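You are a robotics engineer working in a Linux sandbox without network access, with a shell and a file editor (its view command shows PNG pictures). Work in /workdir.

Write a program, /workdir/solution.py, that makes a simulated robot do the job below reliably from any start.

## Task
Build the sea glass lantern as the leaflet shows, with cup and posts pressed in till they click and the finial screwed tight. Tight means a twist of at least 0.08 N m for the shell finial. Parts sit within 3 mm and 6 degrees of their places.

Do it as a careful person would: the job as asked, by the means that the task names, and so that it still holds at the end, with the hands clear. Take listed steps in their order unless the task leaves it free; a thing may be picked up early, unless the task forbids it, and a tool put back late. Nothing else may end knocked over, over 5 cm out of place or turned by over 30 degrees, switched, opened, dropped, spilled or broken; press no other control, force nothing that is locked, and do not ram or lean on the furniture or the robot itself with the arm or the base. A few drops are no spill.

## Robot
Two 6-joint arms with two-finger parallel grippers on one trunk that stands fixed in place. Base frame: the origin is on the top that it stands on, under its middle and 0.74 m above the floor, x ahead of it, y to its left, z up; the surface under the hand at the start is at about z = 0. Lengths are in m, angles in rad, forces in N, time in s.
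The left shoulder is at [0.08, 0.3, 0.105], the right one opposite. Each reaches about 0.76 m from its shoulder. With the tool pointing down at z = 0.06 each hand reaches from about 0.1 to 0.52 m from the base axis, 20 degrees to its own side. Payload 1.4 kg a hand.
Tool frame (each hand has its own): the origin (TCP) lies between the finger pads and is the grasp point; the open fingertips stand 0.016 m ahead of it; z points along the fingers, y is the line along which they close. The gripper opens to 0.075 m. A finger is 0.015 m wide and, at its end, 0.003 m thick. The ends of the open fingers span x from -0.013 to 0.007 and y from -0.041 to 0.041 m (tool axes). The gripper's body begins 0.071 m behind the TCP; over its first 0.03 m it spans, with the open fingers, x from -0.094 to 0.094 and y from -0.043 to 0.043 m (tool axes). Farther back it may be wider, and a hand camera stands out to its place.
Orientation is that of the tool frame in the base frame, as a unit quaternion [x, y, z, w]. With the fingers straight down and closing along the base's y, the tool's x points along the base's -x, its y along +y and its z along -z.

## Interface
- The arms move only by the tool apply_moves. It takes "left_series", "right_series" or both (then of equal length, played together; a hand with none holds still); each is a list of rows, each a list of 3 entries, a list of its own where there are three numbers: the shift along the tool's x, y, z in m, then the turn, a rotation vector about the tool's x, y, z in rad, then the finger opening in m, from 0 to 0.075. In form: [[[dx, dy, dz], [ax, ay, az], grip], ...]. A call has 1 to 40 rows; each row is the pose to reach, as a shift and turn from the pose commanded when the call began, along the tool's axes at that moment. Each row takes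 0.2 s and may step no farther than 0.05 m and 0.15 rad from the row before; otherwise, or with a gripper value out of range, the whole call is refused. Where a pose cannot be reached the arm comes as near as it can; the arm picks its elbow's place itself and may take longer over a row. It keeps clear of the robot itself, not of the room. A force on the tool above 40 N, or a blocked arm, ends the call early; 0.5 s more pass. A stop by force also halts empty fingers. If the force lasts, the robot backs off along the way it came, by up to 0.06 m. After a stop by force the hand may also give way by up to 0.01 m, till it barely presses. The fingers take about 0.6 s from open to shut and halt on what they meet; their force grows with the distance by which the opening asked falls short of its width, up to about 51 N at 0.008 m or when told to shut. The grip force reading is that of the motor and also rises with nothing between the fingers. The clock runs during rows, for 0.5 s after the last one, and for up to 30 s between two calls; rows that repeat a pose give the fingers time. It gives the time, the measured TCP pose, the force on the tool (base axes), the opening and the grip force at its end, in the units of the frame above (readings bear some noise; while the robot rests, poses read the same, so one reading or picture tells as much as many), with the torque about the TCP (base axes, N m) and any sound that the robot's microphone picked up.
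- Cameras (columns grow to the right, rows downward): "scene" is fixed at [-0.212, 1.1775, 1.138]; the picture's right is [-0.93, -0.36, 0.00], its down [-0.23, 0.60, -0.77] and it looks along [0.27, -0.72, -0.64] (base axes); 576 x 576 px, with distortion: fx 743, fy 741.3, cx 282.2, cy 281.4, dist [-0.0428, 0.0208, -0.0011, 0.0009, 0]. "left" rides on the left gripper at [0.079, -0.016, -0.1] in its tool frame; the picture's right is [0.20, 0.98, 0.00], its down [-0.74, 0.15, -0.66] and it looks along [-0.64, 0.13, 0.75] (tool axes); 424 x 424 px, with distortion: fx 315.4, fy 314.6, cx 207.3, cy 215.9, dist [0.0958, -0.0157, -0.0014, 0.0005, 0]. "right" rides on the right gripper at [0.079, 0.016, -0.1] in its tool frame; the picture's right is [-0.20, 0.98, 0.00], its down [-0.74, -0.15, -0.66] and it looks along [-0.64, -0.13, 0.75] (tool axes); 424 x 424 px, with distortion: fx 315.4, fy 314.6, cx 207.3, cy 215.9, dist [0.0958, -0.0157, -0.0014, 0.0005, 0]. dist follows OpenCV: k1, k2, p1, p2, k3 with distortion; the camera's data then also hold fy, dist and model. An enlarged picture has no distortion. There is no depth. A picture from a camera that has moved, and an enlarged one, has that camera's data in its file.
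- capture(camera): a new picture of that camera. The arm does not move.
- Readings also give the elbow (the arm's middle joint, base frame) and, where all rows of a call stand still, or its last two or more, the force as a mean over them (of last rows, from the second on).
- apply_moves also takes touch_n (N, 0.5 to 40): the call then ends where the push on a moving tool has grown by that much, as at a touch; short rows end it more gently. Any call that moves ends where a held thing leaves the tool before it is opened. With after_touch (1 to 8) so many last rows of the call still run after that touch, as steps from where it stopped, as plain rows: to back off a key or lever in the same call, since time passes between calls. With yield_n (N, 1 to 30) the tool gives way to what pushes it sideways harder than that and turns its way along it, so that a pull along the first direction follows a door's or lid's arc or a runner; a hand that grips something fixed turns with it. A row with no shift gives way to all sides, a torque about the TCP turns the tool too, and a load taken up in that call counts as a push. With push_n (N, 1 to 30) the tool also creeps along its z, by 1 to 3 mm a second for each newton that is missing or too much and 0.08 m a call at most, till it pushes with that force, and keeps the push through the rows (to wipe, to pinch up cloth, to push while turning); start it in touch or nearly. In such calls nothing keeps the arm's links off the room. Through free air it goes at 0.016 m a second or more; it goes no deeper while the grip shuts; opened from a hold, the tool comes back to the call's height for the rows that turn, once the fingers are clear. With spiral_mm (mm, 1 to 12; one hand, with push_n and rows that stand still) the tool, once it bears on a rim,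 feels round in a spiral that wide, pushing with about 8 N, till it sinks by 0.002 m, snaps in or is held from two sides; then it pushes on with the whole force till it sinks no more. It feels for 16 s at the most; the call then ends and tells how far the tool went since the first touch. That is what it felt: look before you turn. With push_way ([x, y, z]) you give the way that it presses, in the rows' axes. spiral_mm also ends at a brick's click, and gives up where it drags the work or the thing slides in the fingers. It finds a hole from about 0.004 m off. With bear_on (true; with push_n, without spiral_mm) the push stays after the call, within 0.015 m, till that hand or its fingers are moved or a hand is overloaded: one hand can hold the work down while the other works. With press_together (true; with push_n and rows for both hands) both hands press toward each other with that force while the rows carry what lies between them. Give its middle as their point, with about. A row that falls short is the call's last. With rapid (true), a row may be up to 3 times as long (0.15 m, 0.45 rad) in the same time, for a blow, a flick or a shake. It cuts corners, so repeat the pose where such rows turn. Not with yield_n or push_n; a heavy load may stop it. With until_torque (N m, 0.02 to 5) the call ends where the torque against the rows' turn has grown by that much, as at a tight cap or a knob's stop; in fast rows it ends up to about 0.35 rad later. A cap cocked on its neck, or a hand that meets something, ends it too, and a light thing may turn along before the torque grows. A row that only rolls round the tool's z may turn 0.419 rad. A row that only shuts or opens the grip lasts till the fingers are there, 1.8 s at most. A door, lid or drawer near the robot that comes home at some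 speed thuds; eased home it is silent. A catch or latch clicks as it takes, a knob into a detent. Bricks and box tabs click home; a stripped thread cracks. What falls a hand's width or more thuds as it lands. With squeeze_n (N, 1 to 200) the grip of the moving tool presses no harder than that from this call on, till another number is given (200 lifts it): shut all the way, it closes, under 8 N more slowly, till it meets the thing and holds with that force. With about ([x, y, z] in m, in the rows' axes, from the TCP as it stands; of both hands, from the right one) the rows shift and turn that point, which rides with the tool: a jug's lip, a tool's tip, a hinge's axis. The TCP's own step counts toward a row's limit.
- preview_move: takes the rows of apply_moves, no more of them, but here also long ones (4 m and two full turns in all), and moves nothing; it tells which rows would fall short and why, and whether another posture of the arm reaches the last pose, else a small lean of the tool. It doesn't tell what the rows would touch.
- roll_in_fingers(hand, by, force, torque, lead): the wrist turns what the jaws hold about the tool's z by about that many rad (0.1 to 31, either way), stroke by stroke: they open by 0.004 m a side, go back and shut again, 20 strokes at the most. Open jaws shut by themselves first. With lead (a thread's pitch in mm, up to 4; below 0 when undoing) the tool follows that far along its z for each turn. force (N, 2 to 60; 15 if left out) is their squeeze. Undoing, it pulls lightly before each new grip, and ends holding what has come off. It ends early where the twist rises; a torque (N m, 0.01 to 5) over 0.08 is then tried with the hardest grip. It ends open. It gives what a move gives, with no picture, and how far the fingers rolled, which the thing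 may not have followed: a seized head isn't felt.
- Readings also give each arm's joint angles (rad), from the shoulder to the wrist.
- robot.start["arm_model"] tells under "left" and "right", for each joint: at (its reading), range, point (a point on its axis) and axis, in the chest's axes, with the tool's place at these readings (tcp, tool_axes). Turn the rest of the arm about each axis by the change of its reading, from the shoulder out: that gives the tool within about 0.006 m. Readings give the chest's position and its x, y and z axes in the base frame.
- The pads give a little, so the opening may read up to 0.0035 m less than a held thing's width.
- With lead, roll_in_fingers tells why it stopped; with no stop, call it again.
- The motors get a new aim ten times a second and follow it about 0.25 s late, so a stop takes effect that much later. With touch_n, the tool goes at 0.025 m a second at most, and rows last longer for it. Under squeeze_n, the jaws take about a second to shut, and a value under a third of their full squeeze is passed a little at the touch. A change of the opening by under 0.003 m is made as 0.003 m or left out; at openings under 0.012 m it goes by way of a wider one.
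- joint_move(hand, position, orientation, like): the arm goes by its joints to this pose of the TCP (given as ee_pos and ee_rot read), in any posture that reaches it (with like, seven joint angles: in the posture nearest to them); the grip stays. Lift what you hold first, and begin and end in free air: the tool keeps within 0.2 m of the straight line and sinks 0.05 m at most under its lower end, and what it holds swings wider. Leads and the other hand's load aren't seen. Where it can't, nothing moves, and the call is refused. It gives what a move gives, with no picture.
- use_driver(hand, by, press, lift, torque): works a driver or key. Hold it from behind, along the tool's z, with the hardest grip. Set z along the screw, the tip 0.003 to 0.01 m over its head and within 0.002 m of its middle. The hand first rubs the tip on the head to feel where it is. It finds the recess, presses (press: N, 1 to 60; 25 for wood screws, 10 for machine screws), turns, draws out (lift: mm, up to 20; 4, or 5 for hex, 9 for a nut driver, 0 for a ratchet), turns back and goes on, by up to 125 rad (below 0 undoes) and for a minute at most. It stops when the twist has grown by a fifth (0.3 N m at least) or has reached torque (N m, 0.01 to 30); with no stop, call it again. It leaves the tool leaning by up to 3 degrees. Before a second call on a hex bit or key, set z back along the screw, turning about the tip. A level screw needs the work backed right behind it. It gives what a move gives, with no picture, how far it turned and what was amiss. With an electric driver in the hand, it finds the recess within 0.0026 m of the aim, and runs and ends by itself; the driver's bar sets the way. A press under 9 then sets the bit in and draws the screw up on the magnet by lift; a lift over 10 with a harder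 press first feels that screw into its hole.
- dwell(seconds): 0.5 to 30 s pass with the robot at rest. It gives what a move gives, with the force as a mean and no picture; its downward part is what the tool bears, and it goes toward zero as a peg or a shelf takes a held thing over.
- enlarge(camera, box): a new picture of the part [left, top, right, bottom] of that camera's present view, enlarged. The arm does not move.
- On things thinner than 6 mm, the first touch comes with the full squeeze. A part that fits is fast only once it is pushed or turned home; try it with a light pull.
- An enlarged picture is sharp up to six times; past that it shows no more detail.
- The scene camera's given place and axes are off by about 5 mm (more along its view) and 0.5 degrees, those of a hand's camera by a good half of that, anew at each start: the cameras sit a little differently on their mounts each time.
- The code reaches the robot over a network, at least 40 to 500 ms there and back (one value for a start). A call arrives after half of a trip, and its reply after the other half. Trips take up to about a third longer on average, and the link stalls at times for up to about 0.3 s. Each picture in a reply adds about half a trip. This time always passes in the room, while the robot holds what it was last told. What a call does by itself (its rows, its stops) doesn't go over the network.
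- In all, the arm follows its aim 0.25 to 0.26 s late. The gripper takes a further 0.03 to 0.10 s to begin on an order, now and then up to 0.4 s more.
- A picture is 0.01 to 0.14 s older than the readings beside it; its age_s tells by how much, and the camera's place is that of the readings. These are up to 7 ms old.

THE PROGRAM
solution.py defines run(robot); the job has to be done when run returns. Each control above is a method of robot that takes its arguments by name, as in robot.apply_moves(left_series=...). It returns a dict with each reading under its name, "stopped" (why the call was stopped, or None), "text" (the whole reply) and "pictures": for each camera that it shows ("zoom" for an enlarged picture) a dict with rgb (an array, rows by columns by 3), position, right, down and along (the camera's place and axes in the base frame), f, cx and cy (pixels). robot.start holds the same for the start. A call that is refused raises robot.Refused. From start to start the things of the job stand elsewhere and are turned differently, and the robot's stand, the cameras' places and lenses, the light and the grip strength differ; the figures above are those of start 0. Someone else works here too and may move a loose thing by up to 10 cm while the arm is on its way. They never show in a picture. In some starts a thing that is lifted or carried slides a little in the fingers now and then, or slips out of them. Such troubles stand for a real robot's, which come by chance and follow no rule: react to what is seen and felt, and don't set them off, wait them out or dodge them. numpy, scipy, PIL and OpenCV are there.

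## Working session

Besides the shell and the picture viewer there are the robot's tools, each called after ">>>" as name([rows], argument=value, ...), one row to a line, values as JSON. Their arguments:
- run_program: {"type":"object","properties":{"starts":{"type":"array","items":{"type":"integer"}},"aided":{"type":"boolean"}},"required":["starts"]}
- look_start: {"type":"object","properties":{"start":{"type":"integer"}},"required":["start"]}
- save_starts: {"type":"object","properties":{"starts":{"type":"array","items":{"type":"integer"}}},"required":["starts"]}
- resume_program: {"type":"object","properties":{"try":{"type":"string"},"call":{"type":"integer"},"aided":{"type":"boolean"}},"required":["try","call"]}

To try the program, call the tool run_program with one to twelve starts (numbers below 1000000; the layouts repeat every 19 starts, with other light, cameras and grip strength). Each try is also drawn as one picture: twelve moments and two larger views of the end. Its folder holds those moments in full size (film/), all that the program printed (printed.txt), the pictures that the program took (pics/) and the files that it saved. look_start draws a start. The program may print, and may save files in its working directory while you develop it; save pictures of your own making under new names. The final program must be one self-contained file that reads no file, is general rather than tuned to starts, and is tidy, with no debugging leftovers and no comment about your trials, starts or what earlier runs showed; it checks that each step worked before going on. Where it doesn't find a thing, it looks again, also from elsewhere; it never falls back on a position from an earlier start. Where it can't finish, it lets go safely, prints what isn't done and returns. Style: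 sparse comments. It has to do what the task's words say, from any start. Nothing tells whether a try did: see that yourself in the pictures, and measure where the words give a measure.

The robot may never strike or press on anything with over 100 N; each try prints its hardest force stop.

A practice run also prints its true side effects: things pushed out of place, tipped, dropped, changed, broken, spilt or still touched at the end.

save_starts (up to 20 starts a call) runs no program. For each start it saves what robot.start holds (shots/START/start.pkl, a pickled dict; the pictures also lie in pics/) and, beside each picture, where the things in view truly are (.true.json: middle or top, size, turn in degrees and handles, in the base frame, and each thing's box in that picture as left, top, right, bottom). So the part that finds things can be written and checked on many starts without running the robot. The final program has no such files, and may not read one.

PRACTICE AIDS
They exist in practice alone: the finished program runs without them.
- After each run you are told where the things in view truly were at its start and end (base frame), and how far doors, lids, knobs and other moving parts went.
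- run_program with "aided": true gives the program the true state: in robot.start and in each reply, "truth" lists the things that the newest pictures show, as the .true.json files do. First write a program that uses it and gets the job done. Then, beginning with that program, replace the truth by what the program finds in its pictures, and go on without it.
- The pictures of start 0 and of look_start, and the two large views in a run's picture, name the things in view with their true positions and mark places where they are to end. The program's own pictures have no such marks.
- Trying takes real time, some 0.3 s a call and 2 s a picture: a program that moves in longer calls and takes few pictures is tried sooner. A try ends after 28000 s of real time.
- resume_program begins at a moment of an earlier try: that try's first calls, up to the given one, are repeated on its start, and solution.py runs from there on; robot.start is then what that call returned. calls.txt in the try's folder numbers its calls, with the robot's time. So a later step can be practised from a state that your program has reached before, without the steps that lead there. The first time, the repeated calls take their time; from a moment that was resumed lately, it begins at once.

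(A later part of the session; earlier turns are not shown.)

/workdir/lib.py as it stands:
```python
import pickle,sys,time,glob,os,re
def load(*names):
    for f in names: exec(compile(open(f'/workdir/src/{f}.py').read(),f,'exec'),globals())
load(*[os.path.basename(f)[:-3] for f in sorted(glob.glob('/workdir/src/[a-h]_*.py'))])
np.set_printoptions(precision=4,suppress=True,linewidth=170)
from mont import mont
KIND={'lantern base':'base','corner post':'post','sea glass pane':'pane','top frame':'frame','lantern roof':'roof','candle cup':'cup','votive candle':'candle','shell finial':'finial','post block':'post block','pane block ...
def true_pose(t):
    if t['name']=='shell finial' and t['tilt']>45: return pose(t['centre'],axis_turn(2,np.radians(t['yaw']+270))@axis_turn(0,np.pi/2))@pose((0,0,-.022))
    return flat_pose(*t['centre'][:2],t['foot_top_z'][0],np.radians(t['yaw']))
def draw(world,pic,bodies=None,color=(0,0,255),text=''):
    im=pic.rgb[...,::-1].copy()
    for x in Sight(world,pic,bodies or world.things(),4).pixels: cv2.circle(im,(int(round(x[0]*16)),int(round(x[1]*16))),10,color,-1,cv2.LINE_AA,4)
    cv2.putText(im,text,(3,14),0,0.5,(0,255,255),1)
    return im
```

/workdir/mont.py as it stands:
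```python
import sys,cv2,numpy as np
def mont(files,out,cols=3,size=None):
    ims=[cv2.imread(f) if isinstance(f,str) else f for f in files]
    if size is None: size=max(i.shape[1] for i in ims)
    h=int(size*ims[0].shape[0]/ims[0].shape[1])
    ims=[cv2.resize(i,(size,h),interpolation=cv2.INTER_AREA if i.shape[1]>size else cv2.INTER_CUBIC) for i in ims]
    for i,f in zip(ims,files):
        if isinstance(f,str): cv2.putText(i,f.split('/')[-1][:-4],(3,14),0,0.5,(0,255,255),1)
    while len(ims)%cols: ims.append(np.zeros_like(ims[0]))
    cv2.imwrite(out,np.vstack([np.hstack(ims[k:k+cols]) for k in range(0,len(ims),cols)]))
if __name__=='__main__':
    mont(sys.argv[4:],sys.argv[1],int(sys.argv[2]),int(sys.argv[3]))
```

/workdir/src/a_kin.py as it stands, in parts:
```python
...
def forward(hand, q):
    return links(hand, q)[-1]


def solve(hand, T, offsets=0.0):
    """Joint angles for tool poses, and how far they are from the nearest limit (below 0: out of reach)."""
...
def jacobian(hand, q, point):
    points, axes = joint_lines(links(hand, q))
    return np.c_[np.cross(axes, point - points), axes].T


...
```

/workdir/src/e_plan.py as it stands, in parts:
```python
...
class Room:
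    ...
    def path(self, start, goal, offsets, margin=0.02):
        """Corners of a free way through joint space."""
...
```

View /workdir/pics/v.png

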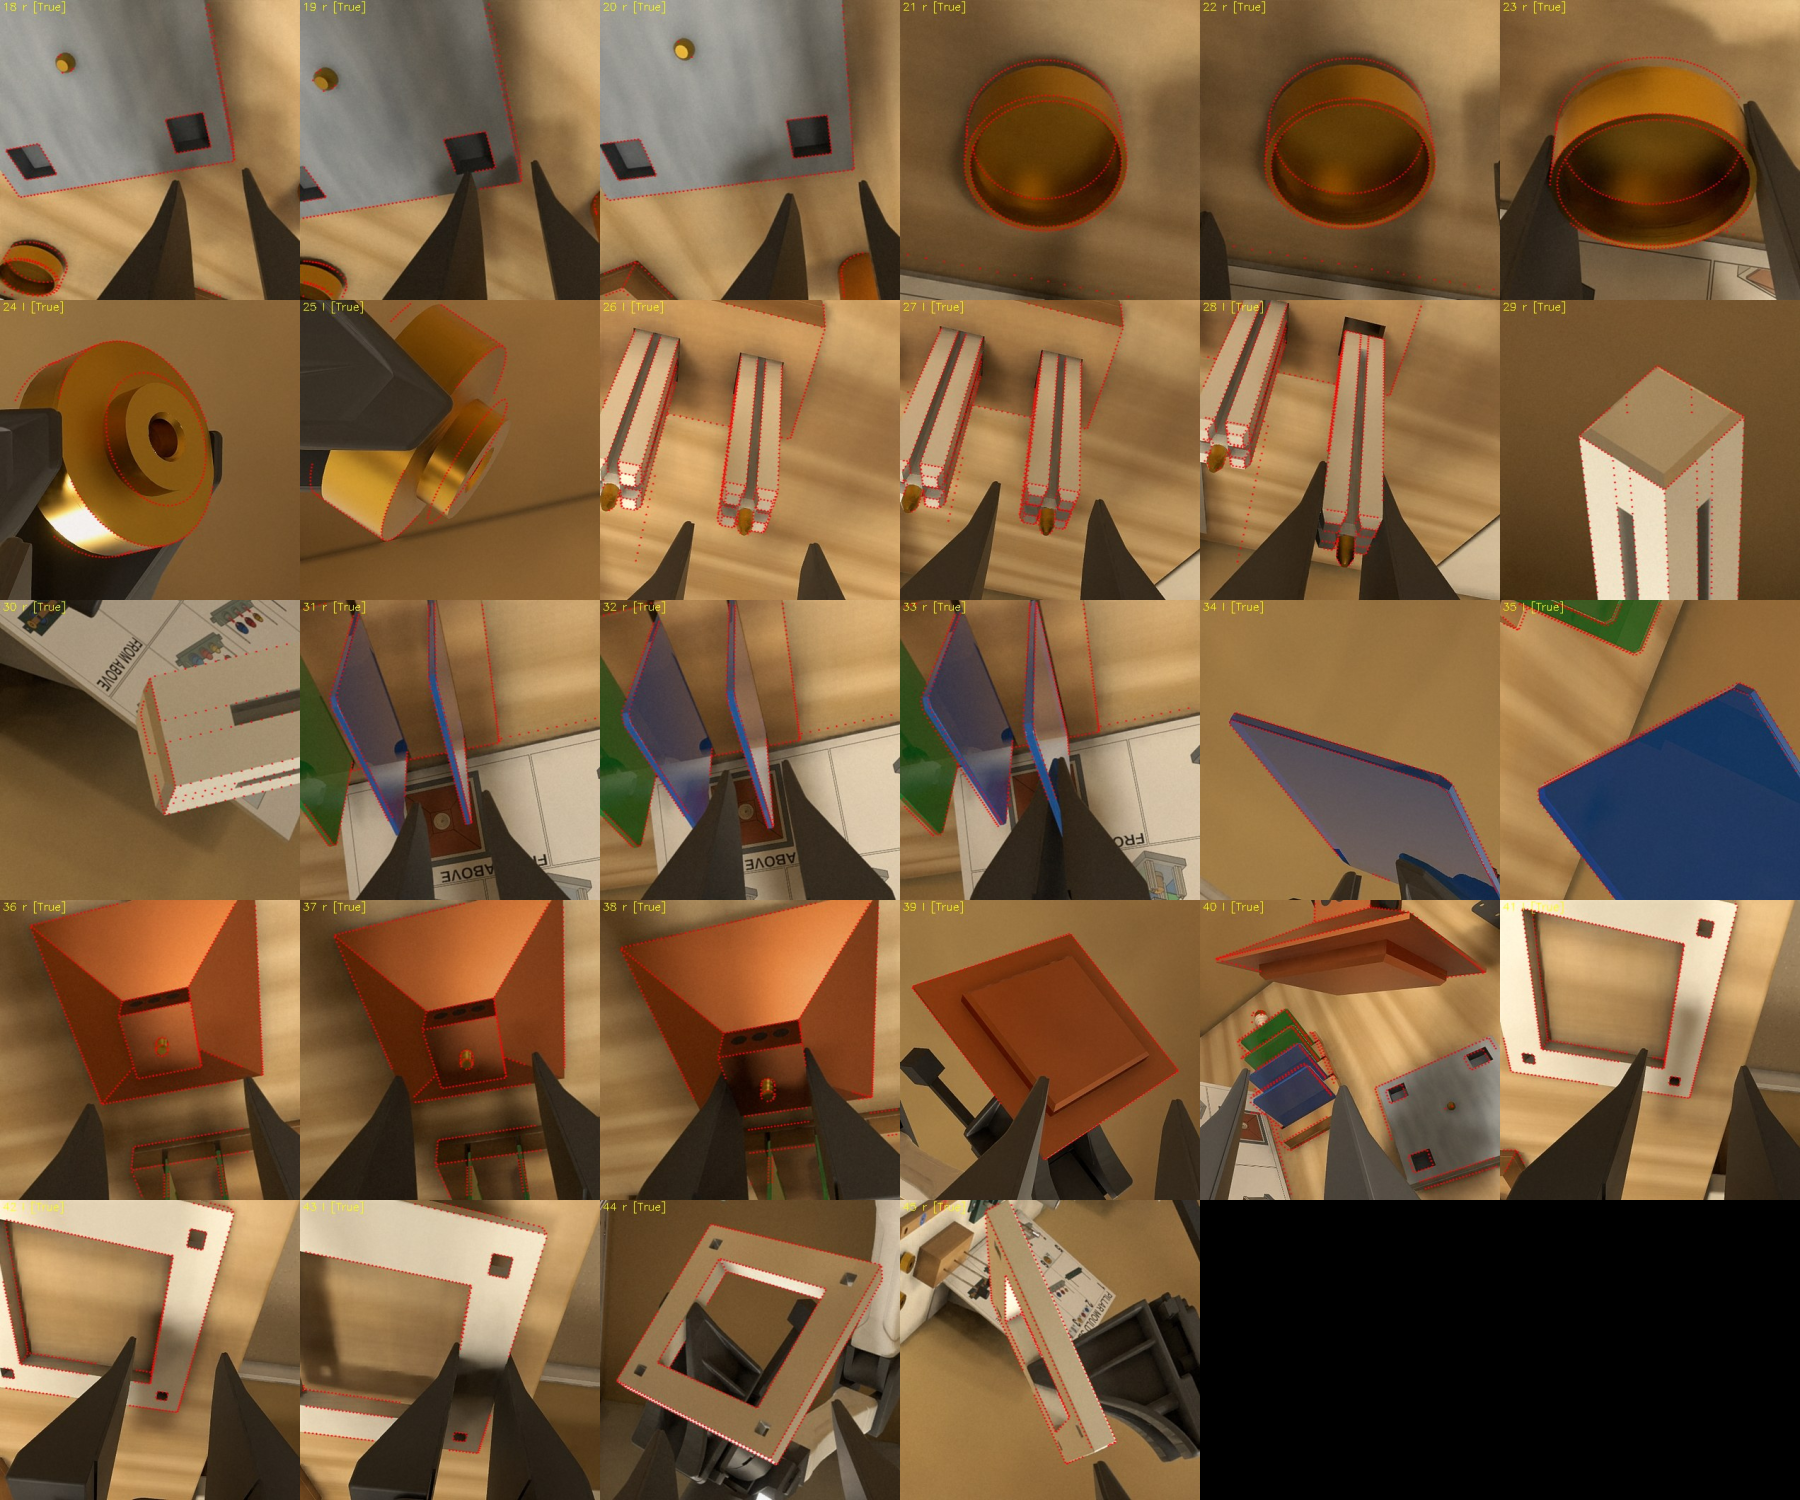

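```bash
cd /workdir && cat > t_a.py <<'E'
exec(open('lib.py').read())
C=pickle.load(open('runs/009_start4/calls.pkl','rb'))
K=np.array([80,80,80,10,10,10.])
for i,c in enumerate(C):
    lag=c['aim']-c['q']
    if abs(lag).max()>0.03:
        T=forward(c['hand'],c['q']); W=-np.linalg.solve(jacobian(c['hand'],c['q'],T[:3,3]).T,K*lag); print(i,c['F'],c['M'],W.round(2))
E
python3 t_a.py; ls runs/009_start4/pics | tail -5; cd runs/009_start4/pics; python3 - <<'E'
import glob,sys
sys.path.insert(0,'/workdir')
from mont import mont
f=sorted(x for x in glob.glob('*.png') if not x.startswith('000'))
print(len(f)); 
import cv2
mont([f[i] for i in (24,25,29,30,34,35,39,40,44) if i<len(f)],'/workdir/pics/v.png',3,560)
E
```

```text
34 [0.8, 3.2, 6.3] [-0.05, 0.08, -0.83] [ 1.98  4.25  6.01 -0.92  0.56 -0.84]
35 [-0.2, 2.8, 3.4] [-0.09, 0.19, -0.79] [ 0.01  4.57  4.19 -0.89  0.55 -0.85]
36 [-2.6, 4.5, 4.3] [-0.16, 0.1, -0.81] [-4.3   1.96  3.32 -0.11 -0.07 -0.83]
37 [-5.1, 3.4, 3.1] [-0.31, -0.01, -0.75] [-3.48  5.78  4.81 -1.07  0.42 -0.82]
38 [-3.2, 3.6, 5.6] [0.07, -0.07, -0.19] [-2.53  4.08  4.44 -0.83  0.43 -0.29]
44 [3.0, 2.8, 8.8] [-0.05, 0.07, -0.01] [ 5.95  4.53  8.97 -1.07  1.43 -0.02]
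45 [2.2, 2.7, 10.5] [-0.07, 0.1, 0.0] [ 4.87  3.48 11.46 -0.83  1.18 -0.03]
46 [2.5, 2.7, 12.5] [-0.08, 0.1, -0.04] [ 4.48  3.72 14.34 -0.89  1.13 -0.01]
47 [1.9, 2.3, 15.9] [-0.13, 0.1, -0.01] [ 6.75  5.43 17.91 -1.32  1.71 -0.04]
48 [2.8, 1.7, 19.0] [-0.09, 0.12, 0.01] [ 6.61  5.15 20.62 -1.28  1.71 -0.04]
54 [-1.2, 0.6, 9.3] [-0.01, 0.14, -0.06] [ 2.83  3.98 11.23 -1.29  1.84 -0.45]
55 [-2.6, -0.4, 13.8] [-0.05, 0.14, -0.03] [ 1.91  4.19 15.25 -1.5   2.06 -0.56]
56 [-4.7, -1.1, 16.8] [-0.03, 0.23, -0.06] [-0.    2.79 18.9  -1.33  1.99 -0.52]
57 [-5.3, -2.4, 21.0] [-0.01, 0.21, -0.05] [-3.    0.17 22.17 -0.9   1.62 -0.4 ]
58 [-6.5, -3.0, 24.3] [-0.04, 0.25, -0.01] [-4.38 -0.79 25.5  -0.85  1.66 -0.38]
69 [-0.9, 1.4, 1.0] [0.06, 0.1, 0.06] [ 6.93 17.66  8.58  8.12  0.   -5.74]
104 [4.1, 1.3, 12.0] [-0.01, 0.5, -0.06] [ 4.81  1.79 12.12 -0.45  1.67 -0.12]
115 [-0.7, -2.4, -5.1] [-0.04, 0.07, -0.01] [ -3.07  -5.15 -10.6    1.94  -1.59   0.05]
130 [-2.4, 0.9, -3.9] [-0.06, -0.02, -0.02] [-15.39  26.9  -12.59   2.14  -2.08  -9.08]
208_zoom.png
211_zoom.json
211_zoom.png
214_zoom.json
214_zoom.png
47
```

View /workdir/pics/v.png

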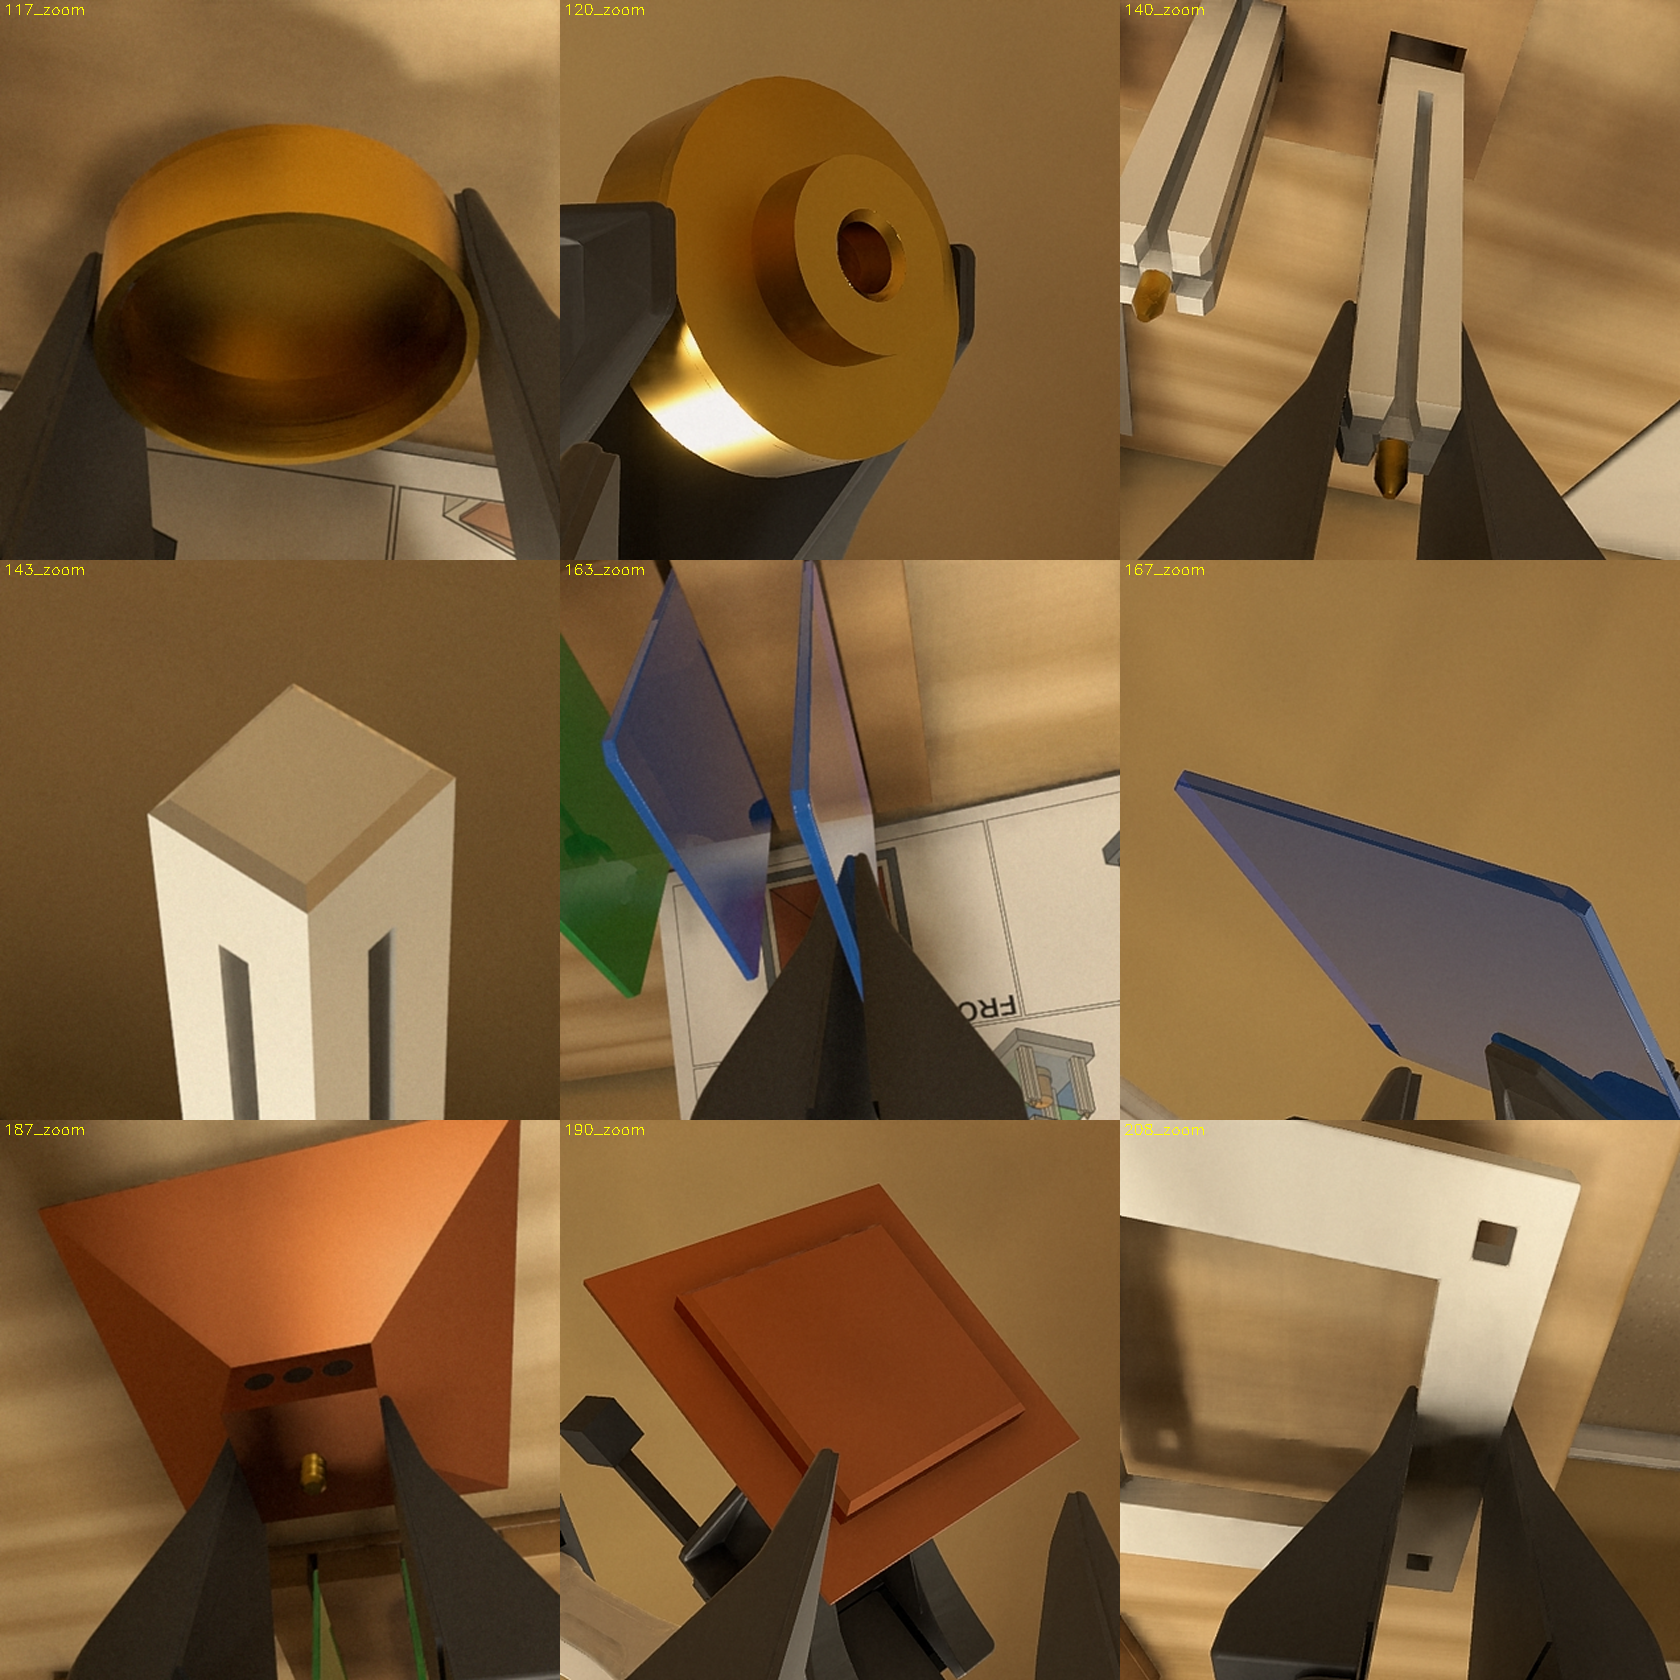

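```bash
cd /workdir && cat > t_a.py <<'E'
exec(open('lib.py').read())
C=pickle.load(open('runs/009_start4/calls.pkl','rb'))
for i in (68,69,70,104,115,129,130,131):
    c=C[i]; print(i,c['hand'],c['q'].round(2),((c['aim']-c['q'])*1000).round(0),round(c['clock']-C[i-1]['clock'],1),c['gap'],[l for l in c['text'].split('\n') if not l.startswith(('left_','right_','clock','chest','truth'))][:3])
E
python3 t_a.py; grep -E "see .* right" runs/009_start4/log.txt | head -30 | cut -c1-60 | paste - - -
```

```text
68 right [ 0.73 -0.36  1.7   0.84  0.07  0.07] [ -2. -12.   0. -17.   7.   9.] 3.4 0.0462 ["right joints allow a turn about the tool's z of: [2.094, -2.094]"]
69 left [-0.19 -0.14  2.05  0.26 -1.4  -0.25] [ -6.   5.  21. -58. -12.  28.] 4.1 0.0751 ["left joints allow a turn about the tool's z of: [1.92, -2.443]"]
70 left [-0.4  -0.41  2.34 -0.23 -1.01  1.1 ] [ -7. -12.  16. -20.   9.   9.] 3.5 0.0751 ["left joints allow a turn about the tool's z of: [3.142, -0.873]"]
104 right [ 0.27  0.46  1.3   1.16 -0.07 -0.27] [ -1.  36.  33. -36.  -6.   8.] 2.0 0.0022 ["right joints allow a turn about the tool's z of: [1.745, -2.443]"]
115 right [ 0.72 -0.36  1.71  0.85  0.06  0.07] [  6.   4. -26. -33.   4.   9.] 4.0 0.0335 ["right joints allow a turn about the tool's z of: [2.094, -1.92]"]
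129 left [-0.69 -0.37  1.71  0.84 -0.11 -0.03] [-10.  -7. -15. -22.  -0.   8.] 3.8 0.0211 ["left joints allow a turn about the tool's z of: [2.094, -2.094]"]
130 right [ 0.2  -0.19  1.66  1.37  1.33  1.7 ] [  0.  17. -22.  38.  11.  38.] 4.9 0.0575 ["right joints allow a turn about the tool's z of: [4.014, -0.349]"]
131 right [-0.11 -0.6   1.86  1.4   1.2   0.14] [-11.  -1.  10.   4.  -4.   9.] 4.2 0.0575 ["right joints allow a turn about the tool's z of: [1.222, -2.269]"]
  54    see 9 right base 1.00 n238 s2 OK	  54    see 9 right roof 0.82 n28 s1 OK	  55    see 9 right pane block 0.83 n115 s2 OK
  63    see 10 right base 0.98 n248 s7 OK	  63    see 10 right roof 0.93 n44 s9 OK	  63    see 10 right pane block 0.95 n213 s11 OK
  63    see 10 right post block 0.88 n180 s2 OK	  67    see 11 right base 0.93 n150 s8 OK	  67    see 11 right roof 0.97 n217 s6 OK
  67    see 11 right pane block 0.73 n33 s8 OK	  74    see 12 right base 0.99 n200 s11 OK	  74    see 12 right frame 0.99 n68 s2 OK
  77    see 13 right base 0.99 n237 s2 OK	  77    see 13 right post block 0.96 n150 s3 OK	  81    see 14 right base 0.98 n107 s4 OK
  81    see 14 right roof 0.87 n197 s1 OK	  81    see 14 right pane block 0.95 n265 s10 OK	  84    see 15 right base 0.99 n203 s4 OK
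  84    see 15 right pane block 0.95 n88 s8 OK	  84    see 15 right post block 0.93 n413 s7 OK	  87    see 16 right base 0.92 n250 s6 OK
  91    see 17 right base 0.96 n128 s6 OK	  91    see 17 right roof 0.95 n196 s2 OK	  91    see 17 right pane block 0.87 n278 s27 OK
  95    see 18 right base 1.00 n226 s2 OK	  97    see 19 right base 0.99 n185 s2 OK	 118    see 20 right base 1.00 n187 s2 OK
 147    see 21 right cup 0.82 n388 s4 OK	 149    see 22 right cup 0.79 n391 s1 OK	 156    see 23 right cup 0.83 n401 s2 OK
```

```bash
cd /workdir; ls; wc -l src/*; cat mk.sh
```

```text
__pycache__
cal005.pkl
dev.py
lib.py
mk.sh
mont.py
old
pics
pnp.pkl
poses.pkl
runs
shots
solution.py
src
start0
sv.py
t_a.py
t_cal.py
t_dims.py
t_fric.py
t_fric2.py
t_grip.py
t_kin.py
t_kin2.py
t_model.py
t_pnp.py
t_replay.py
t_top.py
tools_layouts.py
vw.py
  178 src/a_kin.py
  219 src/b_shape.py
  206 src/c_world.py
  209 src/d_see.py
  214 src/e_plan.py
  109 src/f_rig.py
  123 src/h_work.py
   62 src/x_collect.py
   43 src/x_collect2.py
   20 src/x_collect3.py
   11 src/x_fric.py
   35 src/x_one.py
   40 src/x_pos.py
   36 src/x_rig.py
   19 src/x_seed.py
   41 src/y_trace.py
 1565 total
#!/bin/sh
cd /workdir; cat src/[a-h]_*.py src/y_trace.py "$@" > solution.py; python3 -m py_compile solution.py
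```

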